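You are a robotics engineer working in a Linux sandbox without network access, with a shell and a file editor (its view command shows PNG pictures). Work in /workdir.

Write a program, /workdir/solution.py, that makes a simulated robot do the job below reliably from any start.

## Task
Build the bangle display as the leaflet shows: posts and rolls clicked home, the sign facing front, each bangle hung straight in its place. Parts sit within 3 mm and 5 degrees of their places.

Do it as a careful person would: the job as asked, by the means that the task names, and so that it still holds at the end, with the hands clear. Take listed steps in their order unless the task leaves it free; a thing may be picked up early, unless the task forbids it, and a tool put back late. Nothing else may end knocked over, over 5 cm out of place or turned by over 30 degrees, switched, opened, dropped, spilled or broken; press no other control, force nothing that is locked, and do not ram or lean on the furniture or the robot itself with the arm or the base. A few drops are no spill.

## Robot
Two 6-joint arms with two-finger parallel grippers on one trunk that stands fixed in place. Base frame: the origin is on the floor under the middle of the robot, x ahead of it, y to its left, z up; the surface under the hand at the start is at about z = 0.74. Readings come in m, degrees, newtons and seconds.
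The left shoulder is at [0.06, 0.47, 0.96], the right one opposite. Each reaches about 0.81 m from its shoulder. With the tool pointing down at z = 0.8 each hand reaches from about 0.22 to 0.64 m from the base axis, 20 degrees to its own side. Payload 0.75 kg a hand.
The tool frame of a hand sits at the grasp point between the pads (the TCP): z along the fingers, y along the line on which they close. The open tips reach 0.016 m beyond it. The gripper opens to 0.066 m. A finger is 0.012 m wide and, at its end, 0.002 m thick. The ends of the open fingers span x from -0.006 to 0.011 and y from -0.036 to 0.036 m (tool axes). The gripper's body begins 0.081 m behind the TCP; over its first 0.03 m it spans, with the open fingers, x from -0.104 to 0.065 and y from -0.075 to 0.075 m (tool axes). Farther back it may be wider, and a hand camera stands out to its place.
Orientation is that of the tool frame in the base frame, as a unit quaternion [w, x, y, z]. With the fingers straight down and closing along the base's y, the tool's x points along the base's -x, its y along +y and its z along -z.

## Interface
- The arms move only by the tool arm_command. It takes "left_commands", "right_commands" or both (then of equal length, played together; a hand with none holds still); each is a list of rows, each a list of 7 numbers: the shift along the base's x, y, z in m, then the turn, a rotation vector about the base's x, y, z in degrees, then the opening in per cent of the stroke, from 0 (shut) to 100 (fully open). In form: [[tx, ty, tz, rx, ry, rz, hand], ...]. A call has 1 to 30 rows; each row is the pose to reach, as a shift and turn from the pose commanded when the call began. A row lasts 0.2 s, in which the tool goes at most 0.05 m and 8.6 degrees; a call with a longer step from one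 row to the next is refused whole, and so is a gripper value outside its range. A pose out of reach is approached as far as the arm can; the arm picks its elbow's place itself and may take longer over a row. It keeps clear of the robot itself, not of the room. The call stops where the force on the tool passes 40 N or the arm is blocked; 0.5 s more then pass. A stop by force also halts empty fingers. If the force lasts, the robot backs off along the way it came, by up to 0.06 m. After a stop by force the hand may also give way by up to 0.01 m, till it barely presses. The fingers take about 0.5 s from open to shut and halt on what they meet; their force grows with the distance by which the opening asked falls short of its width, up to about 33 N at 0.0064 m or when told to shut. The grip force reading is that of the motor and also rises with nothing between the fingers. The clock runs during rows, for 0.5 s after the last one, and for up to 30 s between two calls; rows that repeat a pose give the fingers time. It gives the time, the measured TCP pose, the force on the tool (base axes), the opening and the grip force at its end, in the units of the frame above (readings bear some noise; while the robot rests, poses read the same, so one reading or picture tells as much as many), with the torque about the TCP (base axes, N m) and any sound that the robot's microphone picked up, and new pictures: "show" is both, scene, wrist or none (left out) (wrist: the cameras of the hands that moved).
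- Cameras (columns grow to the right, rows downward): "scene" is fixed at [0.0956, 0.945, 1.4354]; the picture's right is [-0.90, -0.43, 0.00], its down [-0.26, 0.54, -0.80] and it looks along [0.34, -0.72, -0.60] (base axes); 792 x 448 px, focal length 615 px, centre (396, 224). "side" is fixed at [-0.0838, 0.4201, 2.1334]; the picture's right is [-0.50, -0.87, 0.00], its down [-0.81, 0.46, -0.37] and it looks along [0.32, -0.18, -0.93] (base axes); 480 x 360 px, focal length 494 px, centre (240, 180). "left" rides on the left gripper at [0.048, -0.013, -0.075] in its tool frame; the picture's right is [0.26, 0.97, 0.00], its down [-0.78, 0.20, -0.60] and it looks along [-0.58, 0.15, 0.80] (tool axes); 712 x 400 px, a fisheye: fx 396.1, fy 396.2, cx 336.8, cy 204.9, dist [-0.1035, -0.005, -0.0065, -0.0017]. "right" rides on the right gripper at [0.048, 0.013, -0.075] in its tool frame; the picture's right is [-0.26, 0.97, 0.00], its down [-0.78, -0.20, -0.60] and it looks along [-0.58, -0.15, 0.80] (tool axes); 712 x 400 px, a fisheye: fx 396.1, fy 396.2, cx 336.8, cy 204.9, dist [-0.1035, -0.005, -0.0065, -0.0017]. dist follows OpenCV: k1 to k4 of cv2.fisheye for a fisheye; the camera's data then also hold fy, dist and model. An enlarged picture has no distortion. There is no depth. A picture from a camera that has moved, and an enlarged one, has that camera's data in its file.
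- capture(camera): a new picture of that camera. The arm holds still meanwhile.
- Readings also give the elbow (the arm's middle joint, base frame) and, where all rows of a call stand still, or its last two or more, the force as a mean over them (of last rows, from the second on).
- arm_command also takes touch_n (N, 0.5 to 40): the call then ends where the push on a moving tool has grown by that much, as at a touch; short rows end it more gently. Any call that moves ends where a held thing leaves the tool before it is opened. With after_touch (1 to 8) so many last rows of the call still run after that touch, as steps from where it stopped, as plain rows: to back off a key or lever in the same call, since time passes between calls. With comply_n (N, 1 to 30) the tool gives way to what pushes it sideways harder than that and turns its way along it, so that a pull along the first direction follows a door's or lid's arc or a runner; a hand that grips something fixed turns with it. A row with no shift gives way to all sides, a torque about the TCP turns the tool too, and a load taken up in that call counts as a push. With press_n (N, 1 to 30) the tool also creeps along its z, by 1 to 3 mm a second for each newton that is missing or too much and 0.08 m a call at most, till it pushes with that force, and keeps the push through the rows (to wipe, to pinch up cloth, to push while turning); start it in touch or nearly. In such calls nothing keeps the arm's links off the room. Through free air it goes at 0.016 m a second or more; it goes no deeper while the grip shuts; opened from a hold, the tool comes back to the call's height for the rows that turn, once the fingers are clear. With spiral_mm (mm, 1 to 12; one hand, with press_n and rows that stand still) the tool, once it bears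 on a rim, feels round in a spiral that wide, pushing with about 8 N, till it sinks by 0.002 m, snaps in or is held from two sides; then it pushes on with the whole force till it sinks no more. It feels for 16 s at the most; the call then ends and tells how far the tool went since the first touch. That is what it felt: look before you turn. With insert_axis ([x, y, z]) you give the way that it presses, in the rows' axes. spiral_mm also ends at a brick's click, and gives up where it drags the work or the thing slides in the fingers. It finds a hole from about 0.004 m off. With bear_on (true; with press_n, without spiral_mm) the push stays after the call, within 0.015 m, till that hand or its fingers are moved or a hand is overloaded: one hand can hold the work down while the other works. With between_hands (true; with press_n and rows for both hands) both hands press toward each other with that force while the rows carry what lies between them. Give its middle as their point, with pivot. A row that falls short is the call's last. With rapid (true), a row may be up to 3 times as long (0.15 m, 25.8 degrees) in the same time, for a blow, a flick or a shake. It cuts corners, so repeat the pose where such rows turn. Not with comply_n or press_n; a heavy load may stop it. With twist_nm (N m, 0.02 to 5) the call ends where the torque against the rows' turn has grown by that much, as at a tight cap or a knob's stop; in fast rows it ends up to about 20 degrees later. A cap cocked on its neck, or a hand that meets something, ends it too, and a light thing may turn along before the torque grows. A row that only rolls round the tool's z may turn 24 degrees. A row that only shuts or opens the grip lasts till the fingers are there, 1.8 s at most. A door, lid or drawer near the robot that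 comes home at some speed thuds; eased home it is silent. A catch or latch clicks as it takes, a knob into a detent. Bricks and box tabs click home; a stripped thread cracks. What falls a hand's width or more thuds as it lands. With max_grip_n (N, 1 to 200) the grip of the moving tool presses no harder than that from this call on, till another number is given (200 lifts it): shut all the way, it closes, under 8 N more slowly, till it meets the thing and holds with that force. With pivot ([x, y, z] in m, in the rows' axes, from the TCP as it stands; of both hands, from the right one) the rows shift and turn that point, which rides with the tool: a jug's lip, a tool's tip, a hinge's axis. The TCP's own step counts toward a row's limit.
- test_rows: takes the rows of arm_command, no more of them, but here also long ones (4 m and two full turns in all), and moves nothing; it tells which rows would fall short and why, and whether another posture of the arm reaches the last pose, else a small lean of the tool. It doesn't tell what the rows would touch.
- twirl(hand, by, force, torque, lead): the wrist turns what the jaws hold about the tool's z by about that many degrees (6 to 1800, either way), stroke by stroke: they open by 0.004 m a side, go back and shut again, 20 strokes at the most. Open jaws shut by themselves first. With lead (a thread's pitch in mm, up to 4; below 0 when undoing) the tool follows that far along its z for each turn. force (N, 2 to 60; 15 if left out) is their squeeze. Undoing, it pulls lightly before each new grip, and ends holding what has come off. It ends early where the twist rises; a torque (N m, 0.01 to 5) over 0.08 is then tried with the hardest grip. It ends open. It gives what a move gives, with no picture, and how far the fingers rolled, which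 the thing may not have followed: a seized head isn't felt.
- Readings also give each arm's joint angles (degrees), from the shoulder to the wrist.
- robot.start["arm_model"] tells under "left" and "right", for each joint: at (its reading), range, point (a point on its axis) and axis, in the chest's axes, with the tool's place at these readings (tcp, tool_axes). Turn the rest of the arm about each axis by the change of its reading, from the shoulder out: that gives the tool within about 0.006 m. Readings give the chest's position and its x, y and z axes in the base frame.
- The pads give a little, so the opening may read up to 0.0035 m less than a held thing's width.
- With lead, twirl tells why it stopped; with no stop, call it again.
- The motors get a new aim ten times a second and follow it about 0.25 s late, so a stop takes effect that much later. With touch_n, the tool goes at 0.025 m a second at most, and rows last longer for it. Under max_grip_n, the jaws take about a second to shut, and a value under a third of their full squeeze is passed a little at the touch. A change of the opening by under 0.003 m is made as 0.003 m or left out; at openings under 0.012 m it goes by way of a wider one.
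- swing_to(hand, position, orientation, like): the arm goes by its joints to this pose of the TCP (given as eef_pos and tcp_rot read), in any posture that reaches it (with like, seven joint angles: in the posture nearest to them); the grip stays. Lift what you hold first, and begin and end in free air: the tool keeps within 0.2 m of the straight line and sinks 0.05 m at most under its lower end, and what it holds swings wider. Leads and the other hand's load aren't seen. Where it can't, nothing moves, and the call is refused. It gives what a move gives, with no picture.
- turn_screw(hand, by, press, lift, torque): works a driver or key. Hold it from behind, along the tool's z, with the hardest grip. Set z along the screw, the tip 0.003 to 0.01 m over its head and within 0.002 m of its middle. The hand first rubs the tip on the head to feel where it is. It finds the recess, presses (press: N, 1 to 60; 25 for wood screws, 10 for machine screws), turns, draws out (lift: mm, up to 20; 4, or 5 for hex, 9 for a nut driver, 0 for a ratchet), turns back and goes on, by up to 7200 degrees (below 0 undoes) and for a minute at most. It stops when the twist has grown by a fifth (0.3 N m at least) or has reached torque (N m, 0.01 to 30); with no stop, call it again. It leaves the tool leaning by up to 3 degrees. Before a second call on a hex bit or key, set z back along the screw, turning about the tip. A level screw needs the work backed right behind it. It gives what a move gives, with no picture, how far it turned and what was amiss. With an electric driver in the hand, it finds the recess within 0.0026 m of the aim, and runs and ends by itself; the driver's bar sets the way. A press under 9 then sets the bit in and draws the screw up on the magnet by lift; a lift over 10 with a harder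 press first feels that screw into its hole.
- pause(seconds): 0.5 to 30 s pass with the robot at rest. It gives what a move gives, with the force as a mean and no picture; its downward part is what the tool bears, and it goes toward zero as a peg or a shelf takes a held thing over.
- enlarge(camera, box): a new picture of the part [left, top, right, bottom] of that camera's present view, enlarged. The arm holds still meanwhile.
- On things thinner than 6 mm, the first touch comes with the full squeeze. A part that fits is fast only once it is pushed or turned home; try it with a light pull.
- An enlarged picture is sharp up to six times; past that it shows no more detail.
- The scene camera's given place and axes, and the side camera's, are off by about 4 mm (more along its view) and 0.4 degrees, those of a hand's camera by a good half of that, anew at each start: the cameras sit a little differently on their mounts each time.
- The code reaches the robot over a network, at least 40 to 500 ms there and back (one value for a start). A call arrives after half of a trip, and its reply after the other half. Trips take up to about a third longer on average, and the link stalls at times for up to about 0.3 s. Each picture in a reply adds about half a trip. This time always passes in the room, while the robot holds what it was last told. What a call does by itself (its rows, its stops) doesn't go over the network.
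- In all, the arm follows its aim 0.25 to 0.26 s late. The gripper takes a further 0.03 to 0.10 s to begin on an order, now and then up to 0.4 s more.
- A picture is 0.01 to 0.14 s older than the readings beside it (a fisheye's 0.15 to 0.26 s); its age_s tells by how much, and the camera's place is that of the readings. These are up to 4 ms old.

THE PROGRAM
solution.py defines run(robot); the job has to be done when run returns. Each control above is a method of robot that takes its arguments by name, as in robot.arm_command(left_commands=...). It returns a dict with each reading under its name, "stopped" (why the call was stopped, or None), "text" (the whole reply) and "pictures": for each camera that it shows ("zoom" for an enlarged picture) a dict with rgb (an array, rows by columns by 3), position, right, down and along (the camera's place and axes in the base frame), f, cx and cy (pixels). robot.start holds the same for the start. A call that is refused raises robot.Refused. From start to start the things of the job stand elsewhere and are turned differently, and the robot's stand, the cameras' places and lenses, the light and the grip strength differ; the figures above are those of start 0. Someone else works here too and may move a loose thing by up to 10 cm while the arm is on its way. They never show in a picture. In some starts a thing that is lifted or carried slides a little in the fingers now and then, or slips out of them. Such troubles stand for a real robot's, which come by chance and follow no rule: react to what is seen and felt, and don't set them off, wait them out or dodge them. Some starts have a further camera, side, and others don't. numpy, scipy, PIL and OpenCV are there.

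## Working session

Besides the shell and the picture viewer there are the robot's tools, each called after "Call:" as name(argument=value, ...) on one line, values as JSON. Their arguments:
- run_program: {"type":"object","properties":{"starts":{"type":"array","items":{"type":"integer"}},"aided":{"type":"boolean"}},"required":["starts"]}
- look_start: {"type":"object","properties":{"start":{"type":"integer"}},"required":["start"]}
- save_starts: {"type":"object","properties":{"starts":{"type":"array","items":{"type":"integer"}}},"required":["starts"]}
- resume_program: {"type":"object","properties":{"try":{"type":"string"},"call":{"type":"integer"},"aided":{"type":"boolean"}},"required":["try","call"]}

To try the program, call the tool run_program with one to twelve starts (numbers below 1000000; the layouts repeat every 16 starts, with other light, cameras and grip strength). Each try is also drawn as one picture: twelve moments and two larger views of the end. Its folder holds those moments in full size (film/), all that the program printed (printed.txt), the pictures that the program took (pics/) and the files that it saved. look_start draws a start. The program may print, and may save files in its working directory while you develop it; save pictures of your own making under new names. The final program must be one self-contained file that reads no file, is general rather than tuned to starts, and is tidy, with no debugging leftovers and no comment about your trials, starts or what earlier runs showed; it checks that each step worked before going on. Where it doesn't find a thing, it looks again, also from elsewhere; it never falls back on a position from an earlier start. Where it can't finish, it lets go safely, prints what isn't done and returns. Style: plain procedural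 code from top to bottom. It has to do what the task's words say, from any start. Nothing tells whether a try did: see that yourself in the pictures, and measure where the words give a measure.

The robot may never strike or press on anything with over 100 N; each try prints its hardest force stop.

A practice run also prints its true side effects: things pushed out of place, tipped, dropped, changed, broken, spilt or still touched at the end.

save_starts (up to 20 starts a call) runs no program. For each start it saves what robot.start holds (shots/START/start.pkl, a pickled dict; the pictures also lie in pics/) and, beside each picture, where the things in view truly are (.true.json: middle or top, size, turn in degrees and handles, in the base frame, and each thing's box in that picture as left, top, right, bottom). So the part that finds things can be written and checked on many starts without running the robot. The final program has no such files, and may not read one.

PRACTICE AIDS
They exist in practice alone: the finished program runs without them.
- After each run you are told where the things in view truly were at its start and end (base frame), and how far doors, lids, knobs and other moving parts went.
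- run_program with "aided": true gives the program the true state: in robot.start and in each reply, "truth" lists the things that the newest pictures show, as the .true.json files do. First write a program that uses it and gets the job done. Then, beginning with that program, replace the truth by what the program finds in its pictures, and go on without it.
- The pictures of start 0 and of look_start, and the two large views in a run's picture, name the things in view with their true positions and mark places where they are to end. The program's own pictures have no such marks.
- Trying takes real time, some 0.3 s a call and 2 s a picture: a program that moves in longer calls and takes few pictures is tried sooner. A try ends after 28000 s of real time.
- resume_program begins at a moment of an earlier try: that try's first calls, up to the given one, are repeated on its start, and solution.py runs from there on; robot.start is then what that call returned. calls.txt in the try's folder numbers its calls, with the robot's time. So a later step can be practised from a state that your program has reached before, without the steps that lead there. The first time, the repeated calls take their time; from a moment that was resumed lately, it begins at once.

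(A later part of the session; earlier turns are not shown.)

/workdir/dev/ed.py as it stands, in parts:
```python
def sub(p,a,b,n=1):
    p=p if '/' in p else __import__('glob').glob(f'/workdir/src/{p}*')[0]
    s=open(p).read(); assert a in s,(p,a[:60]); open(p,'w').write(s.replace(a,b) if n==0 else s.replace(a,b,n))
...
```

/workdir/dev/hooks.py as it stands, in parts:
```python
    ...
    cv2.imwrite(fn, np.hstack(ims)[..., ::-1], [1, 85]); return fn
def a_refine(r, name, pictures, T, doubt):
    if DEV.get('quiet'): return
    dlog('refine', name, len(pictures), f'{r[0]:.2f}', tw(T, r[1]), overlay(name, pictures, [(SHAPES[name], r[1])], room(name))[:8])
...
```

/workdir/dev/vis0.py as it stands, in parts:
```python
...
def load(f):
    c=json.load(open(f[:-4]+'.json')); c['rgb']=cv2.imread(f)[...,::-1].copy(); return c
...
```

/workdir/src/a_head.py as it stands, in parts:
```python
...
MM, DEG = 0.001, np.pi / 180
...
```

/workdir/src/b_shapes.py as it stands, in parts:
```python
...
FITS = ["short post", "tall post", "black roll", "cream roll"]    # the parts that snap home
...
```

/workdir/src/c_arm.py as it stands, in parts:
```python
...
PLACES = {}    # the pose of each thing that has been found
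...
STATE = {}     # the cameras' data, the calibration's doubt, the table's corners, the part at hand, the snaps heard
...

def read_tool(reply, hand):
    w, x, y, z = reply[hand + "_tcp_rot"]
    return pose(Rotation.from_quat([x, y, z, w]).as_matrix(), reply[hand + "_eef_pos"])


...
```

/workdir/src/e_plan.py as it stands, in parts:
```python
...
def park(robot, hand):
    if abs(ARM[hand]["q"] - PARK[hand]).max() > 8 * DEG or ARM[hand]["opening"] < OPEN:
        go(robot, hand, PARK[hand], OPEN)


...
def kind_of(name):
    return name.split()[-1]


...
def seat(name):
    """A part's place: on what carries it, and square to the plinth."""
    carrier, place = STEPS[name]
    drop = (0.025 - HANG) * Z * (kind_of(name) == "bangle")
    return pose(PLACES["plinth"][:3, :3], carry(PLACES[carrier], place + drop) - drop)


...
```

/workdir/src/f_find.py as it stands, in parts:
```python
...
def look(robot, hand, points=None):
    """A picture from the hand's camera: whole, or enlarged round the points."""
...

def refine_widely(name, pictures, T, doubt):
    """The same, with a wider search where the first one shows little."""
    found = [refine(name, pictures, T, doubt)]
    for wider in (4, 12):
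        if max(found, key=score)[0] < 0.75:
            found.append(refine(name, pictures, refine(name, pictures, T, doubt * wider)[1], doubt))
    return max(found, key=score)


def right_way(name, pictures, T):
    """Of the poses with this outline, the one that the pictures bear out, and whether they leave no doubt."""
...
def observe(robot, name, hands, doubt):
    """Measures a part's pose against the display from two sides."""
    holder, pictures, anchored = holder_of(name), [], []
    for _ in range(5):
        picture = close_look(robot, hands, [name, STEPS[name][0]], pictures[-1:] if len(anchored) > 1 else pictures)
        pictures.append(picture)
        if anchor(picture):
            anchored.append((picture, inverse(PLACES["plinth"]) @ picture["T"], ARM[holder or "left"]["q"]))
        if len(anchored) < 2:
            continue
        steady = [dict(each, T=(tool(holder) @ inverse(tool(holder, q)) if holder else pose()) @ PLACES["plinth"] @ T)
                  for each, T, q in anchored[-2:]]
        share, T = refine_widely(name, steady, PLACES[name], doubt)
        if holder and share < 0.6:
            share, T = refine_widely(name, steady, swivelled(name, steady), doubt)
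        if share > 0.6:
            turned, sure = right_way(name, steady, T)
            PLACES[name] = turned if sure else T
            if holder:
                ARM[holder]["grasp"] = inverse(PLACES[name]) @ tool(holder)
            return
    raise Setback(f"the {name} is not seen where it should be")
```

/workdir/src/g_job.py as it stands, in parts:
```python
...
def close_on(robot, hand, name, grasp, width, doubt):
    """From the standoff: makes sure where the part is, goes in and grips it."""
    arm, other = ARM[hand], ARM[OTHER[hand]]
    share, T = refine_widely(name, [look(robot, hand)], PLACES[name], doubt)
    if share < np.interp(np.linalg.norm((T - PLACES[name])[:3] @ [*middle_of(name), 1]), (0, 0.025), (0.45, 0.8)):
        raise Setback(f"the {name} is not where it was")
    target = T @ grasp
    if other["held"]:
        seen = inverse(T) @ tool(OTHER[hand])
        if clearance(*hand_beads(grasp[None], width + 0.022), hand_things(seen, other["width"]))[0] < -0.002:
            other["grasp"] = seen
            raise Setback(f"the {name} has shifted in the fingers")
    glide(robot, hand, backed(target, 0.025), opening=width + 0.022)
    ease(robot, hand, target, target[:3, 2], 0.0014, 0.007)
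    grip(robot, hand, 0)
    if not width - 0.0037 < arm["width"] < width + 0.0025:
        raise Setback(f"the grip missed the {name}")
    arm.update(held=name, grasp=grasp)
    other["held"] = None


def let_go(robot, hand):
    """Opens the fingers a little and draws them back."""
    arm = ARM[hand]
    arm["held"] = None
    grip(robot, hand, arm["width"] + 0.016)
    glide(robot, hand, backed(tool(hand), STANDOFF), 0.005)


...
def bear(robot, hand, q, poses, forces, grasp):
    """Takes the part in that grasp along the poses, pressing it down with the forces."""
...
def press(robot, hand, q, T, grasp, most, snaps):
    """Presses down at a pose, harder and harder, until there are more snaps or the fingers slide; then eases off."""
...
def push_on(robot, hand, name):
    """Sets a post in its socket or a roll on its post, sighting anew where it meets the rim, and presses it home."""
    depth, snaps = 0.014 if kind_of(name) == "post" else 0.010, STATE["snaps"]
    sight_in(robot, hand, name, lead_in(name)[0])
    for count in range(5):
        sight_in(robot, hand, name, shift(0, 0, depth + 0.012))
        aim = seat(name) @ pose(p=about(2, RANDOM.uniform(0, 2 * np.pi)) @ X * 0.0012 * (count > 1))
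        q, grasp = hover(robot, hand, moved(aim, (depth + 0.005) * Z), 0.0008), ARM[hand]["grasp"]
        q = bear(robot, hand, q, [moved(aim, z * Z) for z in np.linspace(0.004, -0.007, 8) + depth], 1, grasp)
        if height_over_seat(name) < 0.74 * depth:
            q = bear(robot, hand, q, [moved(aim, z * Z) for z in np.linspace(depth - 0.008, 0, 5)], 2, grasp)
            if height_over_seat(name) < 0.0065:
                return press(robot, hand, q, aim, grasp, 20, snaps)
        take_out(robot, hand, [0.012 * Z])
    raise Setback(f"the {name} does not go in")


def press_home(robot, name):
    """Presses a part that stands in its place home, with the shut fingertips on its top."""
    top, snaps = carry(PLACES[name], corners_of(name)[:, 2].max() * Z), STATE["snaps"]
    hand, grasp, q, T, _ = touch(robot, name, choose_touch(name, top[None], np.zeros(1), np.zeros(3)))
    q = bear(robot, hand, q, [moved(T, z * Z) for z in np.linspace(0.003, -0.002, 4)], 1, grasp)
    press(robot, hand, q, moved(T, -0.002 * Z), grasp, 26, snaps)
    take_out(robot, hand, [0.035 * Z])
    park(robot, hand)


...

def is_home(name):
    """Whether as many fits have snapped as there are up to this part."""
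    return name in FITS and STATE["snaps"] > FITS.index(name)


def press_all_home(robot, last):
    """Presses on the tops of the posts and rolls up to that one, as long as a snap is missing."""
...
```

View /tmp/a.png

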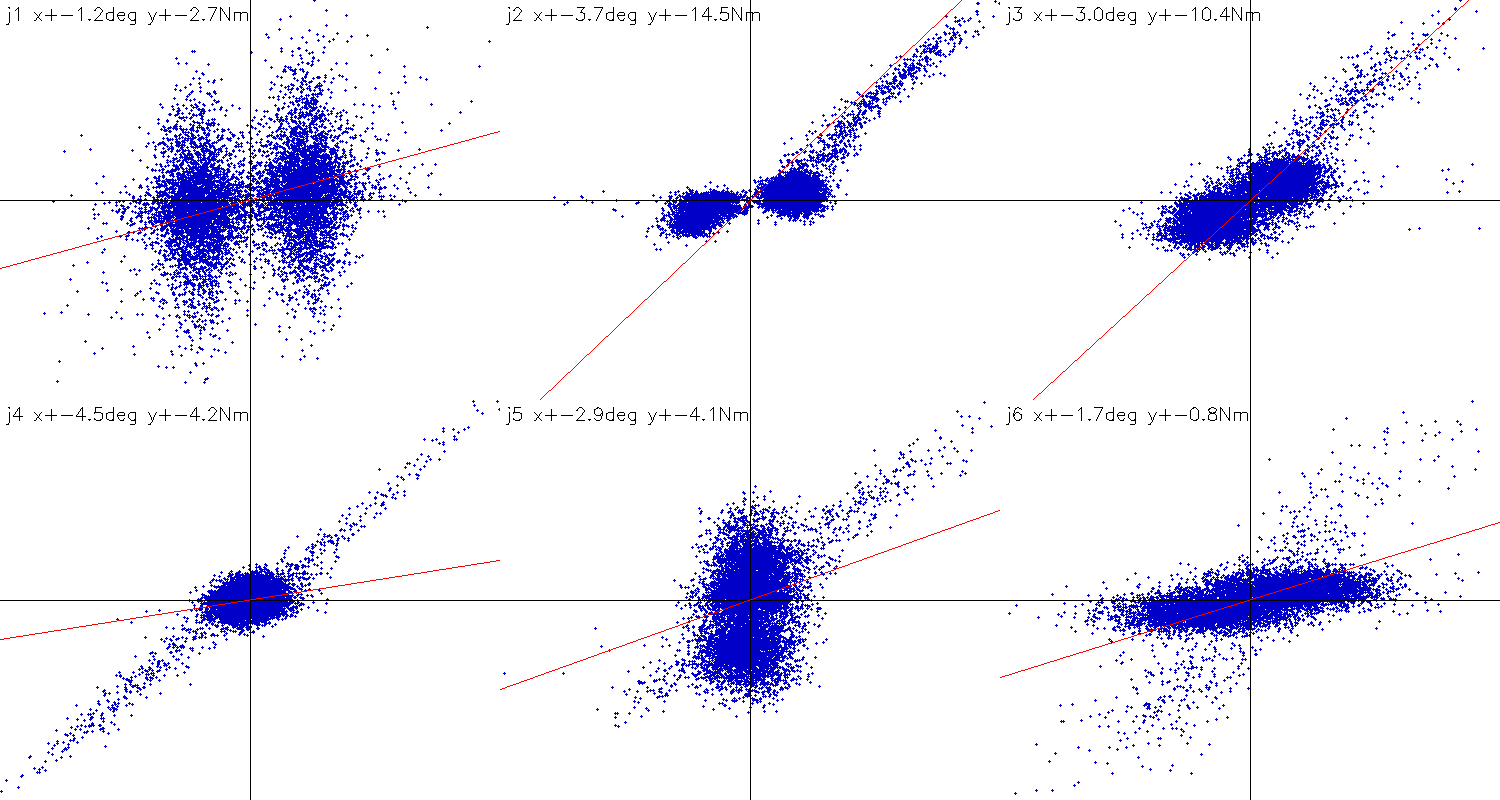

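```bash
cd /workdir && cat dev/res; cat dev/ed.py; grep -n "STIFFNESS\|pressing\|bear(" src/*.py | cut -c1-150; python3 - <<'EOF'
import pickle,numpy as np
D=pickle.load(open('/tmp/D.pkl','rb')); DEG=np.pi/180
big=D[:,2,1]>5
print(big.sum())
for j in range(6):
    x=D[big,0,j]+D[big,1,j]; y=D[big,2,j]
    A=np.c_[x,np.sign(x)]
    c=np.linalg.lstsq(A,y,rcond=None)[0]; print(j,c,(x@y)/(x@x),(y@y)/(x@y))
EOF
for r in 021_start178 021_start183 021_start181; do ls runs/$r/state*; grep -n "put tall\|build_in black" runs/$r/log.txt; done
```

```text
#!/bin/bash
# dev/res RUN CALL 'python body'
cd /workdir
f=$(ls -d runs/$1*/state$(printf %03d $2).pkl)
printf "def experiment(robot):\n    restore('/workdir/$f')\n" > /tmp/exp.py
echo "$3" | sed 's/^/    /' >> /tmp/exp.py
dev/mk /tmp/exp.py; dirname $f
def sub(p,a,b,n=1):
    p=p if '/' in p else __import__('glob').glob(f'/workdir/src/{p}*')[0]
    s=open(p).read(); assert a in s,(p,a[:60]); open(p,'w').write(s.replace(a,b) if n==0 else s.replace(a,b,n))
def cut(p,a,b,new):
    p=p if '/' in p else __import__('glob').glob(f'/workdir/src/{p}*')[0]
    s=open(p).read(); i=s.index(a); j=s.index(b,i) if b else len(s); open(p,'w').write(s[:i]+new+s[j:])
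src/c_arm.py:13:STIFFNESS = np.array([43, 265, 227, 10.4, 37, 10.4])
src/c_arm.py:171:def pressing(hand, q, point, force):
src/c_arm.py:173:    return levers(hand, q, point)[:3].T @ force / STIFFNESS
src/g_job.py:57:    bear(robot, hand, q, poses, 2.5, grasp)
src/g_job.py:110:def bear(robot, hand, q, poses, forces, grasp):
src/g_job.py:111:    """Takes the part in that grasp along the poses, pressing it down with the forces."""
src/g_job.py:116:    pushes = [pressing(hand, p, T[:3, 3], -force * Z) for p, T, force in zip(path[1:], poses, forces)]
src/g_job.py:126:        bear(robot, hand, q, [T] * 2, [force - 1, force], grasp)
src/g_job.py:127:    bear(robot, hand, q, [T] * 3, [force / 2, force / 4, 0], grasp)
src/g_job.py:156:    q = bear(robot, hand, q, poses, 2, grasp)
src/g_job.py:159:    bear(robot, hand, q, [seat("sign")] * 5, [4, 6, 6, 3, 0], grasp)
src/g_job.py:170:        q = bear(robot, hand, q, [moved(aim, z * Z) for z in np.linspace(0.004, -0.007, 8) + depth], 1, grasp)
src/g_job.py:172:            q = bear(robot, hand, q, [moved(aim, z * Z) for z in np.linspace(depth - 0.008, 0, 5)], 2, grasp)
src/g_job.py:183:    q = bear(robot, hand, q, [moved(T, z * Z) for z in np.linspace(0.003, -0.002, 4)], 1, grasp)
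470
0 [ 1.04908315e+02 -2.68479309e-03] 104.60350793757246 159.90996992465196
1 [213.35381996   0.46181203] 224.58165279568442 226.05220521146535
2 [173.69643645   1.47298165] 230.86139868078467 241.4151704989317
3 [52.03747751 -0.06978437] 50.46216765060079 51.13322274411073
4 [78.72199367  0.14359926] 84.4375989588652 88.46514502476168
5 [24.99239349  0.09477309] 32.219195560484465 38.44072392887422
runs/021_start178/state000.pkl
runs/021_start178/state021.pkl
runs/021_start178/state023.pkl
runs/021_start178/state033.pkl
runs/021_start178/state034.pkl
runs/021_start178/state061.pkl
runs/021_start178/state063.pkl
runs/021_start178/state072.pkl
runs/021_start178/state074.pkl
runs/021_start178/state107.pkl
runs/021_start178/state110.pkl
runs/021_start178/state119.pkl
runs/021_start178/state122.pkl
runs/021_start178/state170.pkl
runs/021_start178/state172.pkl
runs/021_start178/state183.pkl
runs/021_start178/state185.pkl
runs/021_start178/state216.pkl
runs/021_start178/state220.pkl
runs/021_start178/state227.pkl
runs/021_start178/state229.pkl
runs/021_start178/state257.pkl
runs/021_start178/state260.pkl
runs/021_start178/state269.pkl
runs/021_start178/state272.pkl
runs/021_start178/state302.pkl
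runs/021_start178/state304.pkl
runs/021_start178/state314.pkl
runs/021_start178/state317.pkl
runs/021_start178/state349.pkl
runs/021_start178/state351.pkl
runs/021_start178/state360.pkl
runs/021_start178/state375.pkl
runs/021_start178/state404.pkl
runs/021_start178/state406.pkl
runs/021_start178/state414.pkl
runs/021_start178/state430.pkl
runs/021_start178/state453.pkl
runs/021_start178/state473.pkl
83:119  put tall post t=394
109:170 build_in black roll t=552
runs/021_start183/state000.pkl
runs/021_start183/state021.pkl
runs/021_start183/state023.pkl
runs/021_start183/state033.pkl
runs/021_start183/state041.pkl
runs/021_start183/state050.pkl
runs/021_start183/state072.pkl
runs/021_start183/state074.pkl
runs/021_start183/state082.pkl
runs/021_start183/state084.pkl
runs/021_start183/state123.pkl
runs/021_start183/state125.pkl
runs/021_start183/state135.pkl
runs/021_start183/state137.pkl
runs/021_start183/state182.pkl
runs/021_start183/state184.pkl
runs/021_start183/state194.pkl
runs/021_start183/state196.pkl
runs/021_start183/state235.pkl
runs/021_start183/state237.pkl
runs/021_start183/state244.pkl
runs/021_start183/state246.pkl
runs/021_start183/state285.pkl
runs/021_start183/state287.pkl
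runs/021_start183/state298.pkl
runs/021_start183/state315.pkl
runs/021_start183/state341.pkl
runs/021_start183/state343.pkl
runs/021_start183/state351.pkl
runs/021_start183/state354.pkl
runs/021_start183/state394.pkl
runs/021_start183/state396.pkl
runs/021_start183/state406.pkl
runs/021_start183/state422.pkl
runs/021_start183/state448.pkl
runs/021_start183/state450.pkl
runs/021_start183/state458.pkl
runs/021_start183/state474.pkl
runs/021_start183/state506.pkl
runs/021_start183/state525.pkl
91:135  put tall post t=392
117:182 build_in black roll t=536
runs/021_start181/state000.pkl
runs/021_start181/state021.pkl
runs/021_start181/state023.pkl
runs/021_start181/state033.pkl
runs/021_start181/state034.pkl
runs/021_start181/state060.pkl
runs/021_start181/state063.pkl
runs/021_start181/state072.pkl
runs/021_start181/state074.pkl
runs/021_start181/state110.pkl
runs/021_start181/state112.pkl
runs/021_start181/state120.pkl
runs/021_start181/state123.pkl
runs/021_start181/state164.pkl
runs/021_start181/state185.pkl
runs/021_start181/state189.pkl
runs/021_start181/state191.pkl
runs/021_start181/state200.pkl
runs/021_start181/state202.pkl
runs/021_start181/state236.pkl
runs/021_start181/state238.pkl
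runs/021_start181/state245.pkl
runs/021_start181/state247.pkl
runs/021_start181/state281.pkl
runs/021_start181/state283.pkl
runs/021_start181/state290.pkl
runs/021_start181/state293.pkl
runs/021_start181/state329.pkl
runs/021_start181/state331.pkl
runs/021_start181/state343.pkl
runs/021_start181/state347.pkl
runs/021_start181/state372.pkl
runs/021_start181/state392.pkl
runs/021_start181/state396.pkl
runs/021_start181/state410.pkl
runs/021_start181/state411.pkl
runs/021_start181/state437.pkl
runs/021_start181/state439.pkl
runs/021_start181/state449.pkl
runs/021_start181/state466.pkl
runs/021_start181/state492.pkl
runs/021_start181/state494.pkl
runs/021_start181/state504.pkl
runs/021_start181/state520.pkl
runs/021_start181/state549.pkl
runs/021_start181/state567.pkl
82:120  put tall post t=358
111:189 build_in black roll t=556
```

```bash
cd /workdir && cp -r src dev/src_v4 && python3 - <<'EOF'
exec(open('dev/ed.py').read())
sub('c','STIFFNESS = np.array([43, 265, 227, 10.4, 37, 10.4])','STIFFNESS = np.array([105, 240, 230, 50, 75, 25])')
sub('g','q = bear(robot, hand, q, poses, 2, grasp)','q = bear(robot, hand, q, poses, 2.5, grasp)')
sub('g','[4, 6, 6, 3, 0]','[5, 7, 7, 3, 0]')
sub('g','np.linspace(0.004, -0.007, 8) + depth], 1, grasp)','np.linspace(0.004, -0.007, 8) + depth], 1.5, grasp)')
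sub('g','np.linspace(depth - 0.008, 0, 5)], 2, grasp)','np.linspace(depth - 0.008, 0, 5)], 3, grasp)')
sub('g','return press(robot, hand, q, aim, grasp, 20, snaps)','return press(robot, hand, q, aim, grasp, 26, snaps)')
sub('g','grasp, 26, snaps)\n    take_out','grasp, 28, snaps)\n    take_out')
sub('g','''    let_go(robot, hand)
    park(robot, hand)
    PLACES[name] = seat(name)
''','''    let_go(robot, hand)
    PLACES[name] = seat(name)
    park(robot, hand)
''')
sub('f','''def refine_widely(name, pictures, T, doubt):
    """The same, with a wider search where the first one shows little."""''','''def refine_widely(name, pictures, T, doubt, enough=0.75):
    """The same, with a wider search where the first one does not show enough."""''')
sub('f','if max(found, key=score)[0] < 0.75:','if max(found, key=score)[0] < enough:')
sub('g','''    share, T = refine_widely(name, [look(robot, hand)], PLACES[name], doubt)
''','''    enough = 0.5 if other["held"] and kind_of(name) == "bangle" else 0.75    # a plait's outline tells its depth poorly
    share, T = refine_widely(name, [look(robot, hand)], PLACES[name], doubt, enough)
''')
sub('f','''            turned, sure = right_way(name, steady, T)
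''','''            turned, sure = (T, True) if is_home(name) else right_way(name, steady, T)
''')
blk='''def is_home(name):
    """Whether as many fits have snapped as there are up to this part."""
    return name in FITS and STATE["snaps"] > FITS.index(name)


'''
sub('g',blk,'')
sub('c','def read_tool(reply, hand):',blk+'def read_tool(reply, hand):')
EOF
awk 'length>120{print FILENAME": "FNR}' src/*.py; dev/mk
```

```text
(no output)
```

Call:
run_program(starts=[189,190,191,192,193,194,195,196,197,198,199,185], aided=true)

```text
start 189: the program ran to its end; ended at 79 s after 28 calls; force stops 0; side effects: none; picture: runs/022_start189/film.png
truly, at the start (base frame, m): orange bangle middle [0.367, -0.129, 0.745], turned -96.0 degrees; blue bangle middle [0.308, 0.198, 0.745], turned -104.0 degrees; pink bangle middle [0.309, -0.25, 0.745], turned -68.0 degrees; green bangle middle [0.42, 0.404, 0.745], turned -110.0 degrees; name sign middle [0.321, 0.087, 0.76], turned 151.0 degrees; short post middle [0.436, 0.248, 0.747], turned 169.0 degrees; black roll middle [0.521, 0.253, 0.753], turned 110.0 degrees; tall post middle [0.482, -0.217, 0.748], turned 4.0 degrees; cream roll middle [0.633, -0.11, 0.759], turned -109.0 degrees; marble plinth middle [0.505, 0.05, 0.752], turned -90.0 degrees
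truly, at the end (base frame, m): orange bangle middle [0.367, -0.129, 0.745], turned -96.0 degrees; blue bangle middle [0.308, 0.198, 0.745], turned -104.0 degrees; pink bangle middle [0.309, -0.25, 0.745], turned -68.0 degrees; green bangle middle [0.42, 0.404, 0.745], turned -110.0 degrees; name sign middle [0.321, 0.087, 0.76], turned 151.0 degrees; short post middle [0.436, 0.248, 0.747], turned 169.0 degrees; black roll middle [0.521, 0.253, 0.753], turned 110.0 degrees; tall post middle [0.482, -0.217, 0.748], turned 4.0 degrees; cream roll middle [0.633, -0.11, 0.759], turned -109.0 degrees; marble plinth middle [0.505, 0.05, 0.752], turned -90.0 degrees

start 190: the program ran to its end; ended at 69 s after 25 calls; force stops 0; side effects: none; picture: runs/022_start190/film.png
truly, at the start (base frame, m): orange bangle middle [0.397, -0.158, 0.745], turned -157.0 degrees; blue bangle middle [0.469, 0.167, 0.745], turned 57.0 degrees; pink bangle middle [0.397, -0.287, 0.745], turned -97.0 degrees; green bangle middle [0.433, 0.341, 0.745], turned -83.0 degrees; name sign middle [0.399, 0.052, 0.76], turned -173.0 degrees; short post middle [0.558, 0.232, 0.747], turned 175.0 degrees; black roll middle [0.634, 0.23, 0.759], turned -88.0 degrees; tall post middle [0.491, -0.269, 0.748], turned 1.0 degrees; cream roll middle [0.616, -0.264, 0.753], turned 110.0 degrees; marble plinth middle [0.555, 0.0, 0.752], turned -90.0 degrees
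truly, at the end (base frame, m): orange bangle middle [0.397, -0.158, 0.745], turned -157.0 degrees; blue bangle middle [0.469, 0.167, 0.745], turned 57.0 degrees; pink bangle middle [0.397, -0.287, 0.745], turned -97.0 degrees; green bangle middle [0.433, 0.341, 0.745], turned -83.0 degrees; name sign middle [0.399, 0.052, 0.76], turned -173.0 degrees; short post middle [0.558, 0.232, 0.747], turned 175.0 degrees; black roll middle [0.634, 0.23, 0.759], turned -88.0 degrees; tall post middle [0.491, -0.269, 0.748], turned 1.0 degrees; cream roll middle [0.616, -0.264, 0.753], turned 110.0 degrees; marble plinth middle [0.555, 0.0, 0.752], turned -90.0 degrees

start 191: the program ran to its end; ended at 87 s after 31 calls; force stops 0; side effects: none; picture: runs/022_start191/film.png
truly, at the start (base frame, m): orange bangle middle [0.272, -0.083, 0.745], turned -100.0 degrees; blue bangle middle [0.312, 0.126, 0.745], turned -107.0 degrees; pink bangle middle [0.278, -0.249, 0.745], turned 154.0 degrees; green bangle middle [0.372, 0.414, 0.745], turned -37.0 degrees; name sign middle [0.262, 0.02, 0.76], turned -93.0 degrees; short post middle [0.378, 0.242, 0.747], turned -148.0 degrees; black roll middle [0.568, 0.243, 0.759], turned -112.0 degrees; tall post middle [0.395, -0.183, 0.748], turned 6.0 degrees; cream roll middle [0.459, -0.172, 0.759], turned -94.0 degrees; marble plinth middle [0.455, 0.05, 0.752], turned -90.0 degrees
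truly, at the end (base frame, m): orange bangle middle [0.272, -0.083, 0.745], turned -100.0 degrees; blue bangle middle [0.312, 0.126, 0.745], turned -107.0 degrees; pink bangle middle [0.278, -0.249, 0.745], turned 154.0 degrees; green bangle middle [0.372, 0.414, 0.745], turned -37.0 degrees; name sign middle [0.262, 0.02, 0.76], turned -93.0 degrees; short post middle [0.378, 0.242, 0.747], turned -148.0 degrees; black roll middle [0.568, 0.243, 0.759], turned -112.0 degrees; tall post middle [0.395, -0.183, 0.748], turned 6.0 degrees; cream roll middle [0.459, -0.172, 0.759], turned -94.0 degrees; marble plinth middle [0.455, 0.05, 0.752], turned -90.0 degrees

start 192: the program ran to its end; ended at 69 s after 27 calls; force stops 0; side effects: none; picture: runs/022_start192/film.png
truly, at the start (base frame, m): orange bangle middle [0.265, 0.007, 0.745], turned 99.0 degrees; blue bangle middle [0.255, 0.292, 0.745], turned -97.0 degrees; pink bangle middle [0.258, -0.113, 0.745], turned -111.0 degrees; green bangle middle [0.364, 0.432, 0.745], turned -5.0 degrees; name sign middle [0.359, 0.268, 0.76], turned -97.0 degrees; short post middle [0.41, 0.314, 0.747], turned -178.0 degrees; black roll middle [0.478, 0.43, 0.753], turned 100.0 degrees; tall post middle [0.394, -0.105, 0.748], turned -25.0 degrees; cream roll middle [0.52, -0.08, 0.759], turned -85.0 degrees; marble plinth middle [0.455, 0.15, 0.752], turned -90.0 degrees; leaflet middle [0.669, 0.408, 0.873], turned -91.0 degrees
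truly, at the end (base frame, m): orange bangle middle [0.265, 0.007, 0.745], turned 99.0 degrees; blue bangle middle [0.255, 0.292, 0.745], turned -97.0 degrees; pink bangle middle [0.258, -0.113, 0.745], turned -111.0 degrees; green bangle middle [0.364, 0.432, 0.745], turned -5.0 degrees; name sign middle [0.359, 0.268, 0.76], turned -97.0 degrees; short post middle [0.41, 0.314, 0.747], turned -178.0 degrees; black roll middle [0.478, 0.43, 0.753], turned 100.0 degrees; tall post middle [0.394, -0.105, 0.748], turned -25.0 degrees; cream roll middle [0.52, -0.08, 0.759], turned -85.0 degrees; marble plinth middle [0.455, 0.15, 0.752], turned -90.0 degrees; leaflet middle [0.669, 0.408, 0.873], turned -91.0 degrees

start 193: the program ran to its end; ended at 89 s after 29 calls; force stops 0; side effects: none; picture: runs/022_start193/film.png
truly, at the start (base frame, m): orange bangle middle [0.293, -0.127, 0.745], turned -86.0 degrees; blue bangle middle [0.306, 0.202, 0.745], turned 17.0 degrees; pink bangle middle [0.32, -0.276, 0.745], turned -110.0 degrees; green bangle middle [0.342, 0.374, 0.745], turned -115.0 degrees; name sign middle [0.315, 0.077, 0.76], turned 74.0 degrees; short post middle [0.427, 0.206, 0.747], turned 155.0 degrees; black roll middle [0.579, 0.266, 0.753], turned 58.0 degrees; tall post middle [0.447, -0.179, 0.748], turned -27.0 degrees; cream roll middle [0.612, -0.147, 0.759], turned -84.0 degrees; marble plinth middle [0.505, 0.05, 0.752], turned -90.0 degrees
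truly, at the end (base frame, m): orange bangle middle [0.293, -0.127, 0.745], turned -86.0 degrees; blue bangle middle [0.306, 0.202, 0.745], turned 17.0 degrees; pink bangle middle [0.32, -0.276, 0.745], turned -110.0 degrees; green bangle middle [0.342, 0.374, 0.745], turned -115.0 degrees; name sign middle [0.315, 0.077, 0.76], turned 74.0 degrees; short post middle [0.427, 0.206, 0.747], turned 155.0 degrees; black roll middle [0.579, 0.266, 0.753], turned 58.0 degrees; tall post middle [0.447, -0.179, 0.748], turned -27.0 degrees; cream roll middle [0.612, -0.147, 0.759], turned -84.0 degrees; marble plinth middle [0.505, 0.05, 0.752], turned -90.0 degrees

start 194: the program ran to its end; ended at 82 s after 28 calls; force stops 0; side effects: none; picture: runs/022_start194/film.png
truly, at the start (base frame, m): orange bangle middle [0.389, -0.129, 0.745], turned -79.0 degrees; blue bangle middle [0.407, 0.114, 0.745], turned -147.0 degrees; pink bangle middle [0.389, -0.278, 0.745], turned -94.0 degrees; green bangle middle [0.371, 0.26, 0.745], turned -82.0 degrees; name sign middle [0.41, -0.001, 0.76], turned -89.0 degrees; short post middle [0.515, 0.238, 0.747], turned 171.0 degrees; black roll middle [0.644, 0.195, 0.753], turned -104.0 degrees; tall post middle [0.479, -0.266, 0.748], turned 1.0 degrees; cream roll middle [0.608, -0.194, 0.759], turned -68.0 degrees; marble plinth middle [0.555, 0.0, 0.752], turned -90.0 degrees
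truly, at the end (base frame, m): orange bangle middle [0.389, -0.129, 0.745], turned -79.0 degrees; blue bangle middle [0.407, 0.114, 0.745], turned -147.0 degrees; pink bangle middle [0.389, -0.278, 0.745], turned -94.0 degrees; green bangle middle [0.371, 0.26, 0.745], turned -82.0 degrees; name sign middle [0.41, -0.001, 0.76], turned -89.0 degrees; short post middle [0.515, 0.238, 0.747], turned 171.0 degrees; black roll middle [0.644, 0.195, 0.753], turned -104.0 degrees; tall post middle [0.479, -0.266, 0.748], turned 1.0 degrees; cream roll middle [0.608, -0.194, 0.759], turned -68.0 degrees; marble plinth middle [0.555, 0.0, 0.752], turned -90.0 degrees

start 195: the program ran to its end; ended at 87 s after 29 calls; force stops 0; side effects: none; picture: runs/022_start195/film.png
truly, at the start (base frame, m): orange bangle middle [0.299, -0.16, 0.745], turned -83.0 degrees; blue bangle middle [0.26, 0.15, 0.745], turned -94.0 degrees; pink bangle middle [0.394, -0.364, 0.745], turned -116.0 degrees; green bangle middle [0.396, 0.38, 0.745], turned -167.0 degrees; name sign middle [0.314, 0.007, 0.76], turned -28.0 degrees; short post middle [0.388, 0.205, 0.747], turned 179.0 degrees; black roll middle [0.477, 0.217, 0.759], turned -119.0 degrees; tall post middle [0.481, -0.235, 0.748], turned 0.0 degrees; cream roll middle [0.545, -0.193, 0.759], turned -77.0 degrees; marble plinth middle [0.455, 0.0, 0.752], turned -90.0 degrees
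truly, at the end (base frame, m): orange bangle middle [0.299, -0.16, 0.745], turned -83.0 degrees; blue bangle middle [0.26, 0.15, 0.745], turned -94.0 degrees; pink bangle middle [0.394, -0.364, 0.745], turned -116.0 degrees; green bangle middle [0.396, 0.38, 0.745], turned -167.0 degrees; name sign middle [0.314, 0.007, 0.76], turned -28.0 degrees; short post middle [0.388, 0.205, 0.747], turned 179.0 degrees; black roll middle [0.477, 0.217, 0.759], turned -119.0 degrees; tall post middle [0.481, -0.235, 0.748], turned 0.0 degrees; cream roll middle [0.545, -0.193, 0.759], turned -77.0 degrees; marble plinth middle [0.455, 0.0, 0.752], turned -90.0 degrees

start 196: the program ran to its end; ended at 83 s after 28 calls; force stops 0; side effects: none; picture: runs/022_start196/film.png
truly, at the start (base frame, m): orange bangle middle [0.356, -0.118, 0.745], turned -97.0 degrees; blue bangle middle [0.306, 0.189, 0.745], turned -103.0 degrees; pink bangle middle [0.346, -0.232, 0.745], turned -150.0 degrees; green bangle middle [0.319, 0.302, 0.745], turned -108.0 degrees; name sign middle [0.34, 0.002, 0.76], turned -97.0 degrees; short post middle [0.408, 0.127, 0.747], turned 178.0 degrees; black roll middle [0.536, 0.238, 0.759], turned -100.0 degrees; tall post middle [0.485, -0.214, 0.748], turned 22.0 degrees; cream roll middle [0.564, -0.182, 0.759], turned -86.0 degrees; marble plinth middle [0.505, 0.05, 0.752], turned -90.0 degrees; leaflet middle [0.701, 0.277, 0.873], turned -93.0 degrees
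truly, at the end (base frame, m): orange bangle middle [0.356, -0.118, 0.745], turned -97.0 degrees; blue bangle middle [0.306, 0.189, 0.745], turned -103.0 degrees; pink bangle middle [0.346, -0.232, 0.745], turned -150.0 degrees; green bangle middle [0.319, 0.302, 0.745], turned -108.0 degrees; name sign middle [0.34, 0.002, 0.76], turned -97.0 degrees; short post middle [0.408, 0.127, 0.747], turned 178.0 degrees; black roll middle [0.536, 0.238, 0.759], turned -100.0 degrees; tall post middle [0.485, -0.214, 0.748], turned 22.0 degrees; cream roll middle [0.564, -0.182, 0.759], turned -86.0 degrees; marble plinth middle [0.505, 0.05, 0.752], turned -90.0 degrees; leaflet middle [0.701, 0.277, 0.873], turned -93.0 degrees

start 197: the program ran to its end; ended at 77 s after 28 calls; force stops 0; side effects: none; picture: runs/022_start197/film.png
truly, at the start (base frame, m): orange bangle middle [0.308, -0.033, 0.745], turned 161.0 degrees; blue bangle middle [0.277, 0.195, 0.745], turned 133.0 degrees; pink bangle middle [0.317, -0.301, 0.745], turned -75.0 degrees; green bangle middle [0.356, 0.345, 0.745], turned -69.0 degrees; name sign middle [0.293, 0.099, 0.76], turned 160.0 degrees; short post middle [0.512, 0.204, 0.747], turned 148.0 degrees; black roll middle [0.441, 0.279, 0.759], turned -90.0 degrees; tall post middle [0.425, -0.169, 0.748], turned -16.0 degrees; cream roll middle [0.564, -0.139, 0.759], turned -104.0 degrees; marble plinth middle [0.455, 0.05, 0.752], turned -90.0 degrees; leaflet middle [0.697, 0.309, 0.873], turned -79.0 degrees
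truly, at the end (base frame, m): orange bangle middle [0.308, -0.033, 0.745], turned 161.0 degrees; blue bangle middle [0.277, 0.195, 0.745], turned 133.0 degrees; pink bangle middle [0.317, -0.301, 0.745], turned -75.0 degrees; green bangle middle [0.356, 0.345, 0.745], turned -69.0 degrees; name sign middle [0.293, 0.099, 0.76], turned 160.0 degrees; short post middle [0.512, 0.204, 0.747], turned 148.0 degrees; black roll middle [0.441, 0.279, 0.759], turned -90.0 degrees; tall post middle [0.425, -0.169, 0.748], turned -16.0 degrees; cream roll middle [0.564, -0.139, 0.759], turned -104.0 degrees; marble plinth middle [0.455, 0.05, 0.752], turned -90.0 degrees; leaflet middle [0.697, 0.309, 0.873], turned -79.0 degrees

start 198: the program ran to its end; ended at 129 s after 45 calls; force stops 0; side effects: none; picture: runs/022_start198/film.png
truly, at the start (base frame, m): orange bangle middle [0.313, -0.138, 0.745], turned -6.0 degrees; blue bangle middle [0.304, 0.172, 0.745], turned -67.0 degrees; pink bangle middle [0.287, -0.27, 0.745], turned -93.0 degrees; green bangle middle [0.354, 0.32, 0.745], turned -145.0 degrees; name sign middle [0.307, 0.006, 0.76], turned 172.0 degrees; short post middle [0.454, 0.184, 0.747], turned 151.0 degrees; black roll middle [0.529, 0.196, 0.759], turned -92.0 degrees; tall post middle [0.456, -0.278, 0.748], turned 18.0 degrees; cream roll middle [0.542, -0.245, 0.759], turned -97.0 degrees; marble plinth middle [0.455, 0.0, 0.752], turned -90.0 degrees
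truly, at the end (base frame, m): orange bangle middle [0.313, -0.138, 0.745], turned -6.0 degrees; blue bangle middle [0.304, 0.172, 0.745], turned -67.0 degrees; pink bangle middle [0.287, -0.27, 0.745], turned -93.0 degrees; green bangle middle [0.354, 0.32, 0.745], turned -145.0 degrees; name sign middle [0.307, 0.006, 0.76], turned 172.0 degrees; short post middle [0.454, 0.184, 0.747], turned 151.0 degrees; black roll middle [0.529, 0.196, 0.759], turned -92.0 degrees; tall post middle [0.456, -0.278, 0.748], turned 18.0 degrees; cream roll middle [0.542, -0.245, 0.759], turned -97.0 degrees; marble plinth middle [0.455, 0.0, 0.752], turned -90.0 degrees

start 199: the program ran to its end; ended at 76 s after 28 calls; force stops 0; side effects: none; picture: runs/022_start199/film.png
truly, at the start (base frame, m): orange bangle middle [0.416, -0.141, 0.745], turned -114.0 degrees; blue bangle middle [0.379, 0.166, 0.745], turned -118.0 degrees; pink bangle middle [0.415, -0.251, 0.745], turned -175.0 degrees; green bangle middle [0.379, 0.286, 0.745], turned -108.0 degrees; name sign middle [0.378, 0.045, 0.76], turned 137.0 degrees; short post middle [0.478, 0.216, 0.747], turned 176.0 degrees; black roll middle [0.673, 0.172, 0.759], turned -75.0 degrees; tall post middle [0.542, -0.247, 0.748], turned 9.0 degrees; cream roll middle [0.668, -0.234, 0.759], turned -105.0 degrees; marble plinth middle [0.555, 0.0, 0.752], turned -90.0 degrees
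truly, at the end (base frame, m): orange bangle middle [0.416, -0.141, 0.745], turned -114.0 degrees; blue bangle middle [0.379, 0.166, 0.745], turned -118.0 degrees; pink bangle middle [0.415, -0.251, 0.745], turned -175.0 degrees; green bangle middle [0.379, 0.286, 0.745], turned -108.0 degrees; name sign middle [0.378, 0.045, 0.76], turned 137.0 degrees; short post middle [0.478, 0.216, 0.747], turned 176.0 degrees; black roll middle [0.673, 0.172, 0.759], turned -75.0 degrees; tall post middle [0.542, -0.247, 0.748], turned 9.0 degrees; cream roll middle [0.668, -0.234, 0.759], turned -105.0 degrees; marble plinth middle [0.555, 0.0, 0.752], turned -90.0 degrees

start 185: the program ran to its end; ended at 78 s after 26 calls; force stops 0; side effects: none; picture: runs/022_start185/film.png
truly, at the start (base frame, m): orange bangle middle [0.301, -0.055, 0.745], turned 85.0 degrees; blue bangle middle [0.304, 0.244, 0.745], turned -91.0 degrees; pink bangle middle [0.379, -0.166, 0.745], turned -60.0 degrees; green bangle middle [0.41, 0.417, 0.745], turned 95.0 degrees; name sign middle [0.374, 0.038, 0.76], turned 165.0 degrees; short post middle [0.422, 0.22, 0.747], turned -169.0 degrees; black roll middle [0.592, 0.255, 0.759], turned -78.0 degrees; tall post middle [0.48, -0.202, 0.748], turned 11.0 degrees; cream roll middle [0.63, -0.191, 0.759], turned -55.0 degrees; marble plinth middle [0.505, 0.05, 0.752], turned -90.0 degrees
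truly, at the end (base frame, m): orange bangle middle [0.301, -0.055, 0.745], turned 85.0 degrees; blue bangle middle [0.304, 0.244, 0.745], turned -91.0 degrees; pink bangle middle [0.379, -0.166, 0.745], turned -60.0 degrees; green bangle middle [0.41, 0.417, 0.745], turned 95.0 degrees; name sign middle [0.374, 0.038, 0.76], turned 165.0 degrees; short post middle [0.422, 0.22, 0.747], turned -169.0 degrees; black roll middle [0.592, 0.255, 0.759], turned -78.0 degrees; tall post middle [0.48, -0.202, 0.748], turned 11.0 degrees; cream roll middle [0.63, -0.191, 0.759], turned -55.0 degrees; marble plinth middle [0.505, 0.05, 0.752], turned -90.0 degrees
```

```bash
cd /workdir && tail -n 4 runs/022_start189/log.txt | cut -c1-700; tail -qn 2 runs/022_start19[0-9]/log.txt | grep -v " end " | sed 's/.*| //' | sort | uniq -c
```

```text
 23  pick sign t=60
 23   choice left z [-0.21  0.14 -0.97] y [0.48 0.88 0.02] at [ 0.  6. 39.] [-53.  45.  69.  -3.  80. -20.]
 28 Traceback (most recent call last): | 2182, in run | 2062, in run | 2050, in build | 1971, in build_in | 1784, in pick | 1713, in close_on | TypeError: a_refine() takes 5 positional arguments but 6 were given | 
 28 end t=78 real 122 cpu 9 ['plinth']
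     10 
```

```bash
cd /workdir && sed -i 's/def a_refine(r, name, pictures, T, doubt):/def a_refine(r, name, pictures, T, doubt, enough=0):/' dev/hooks.py && dev/mk
```

```text
(no output)
```

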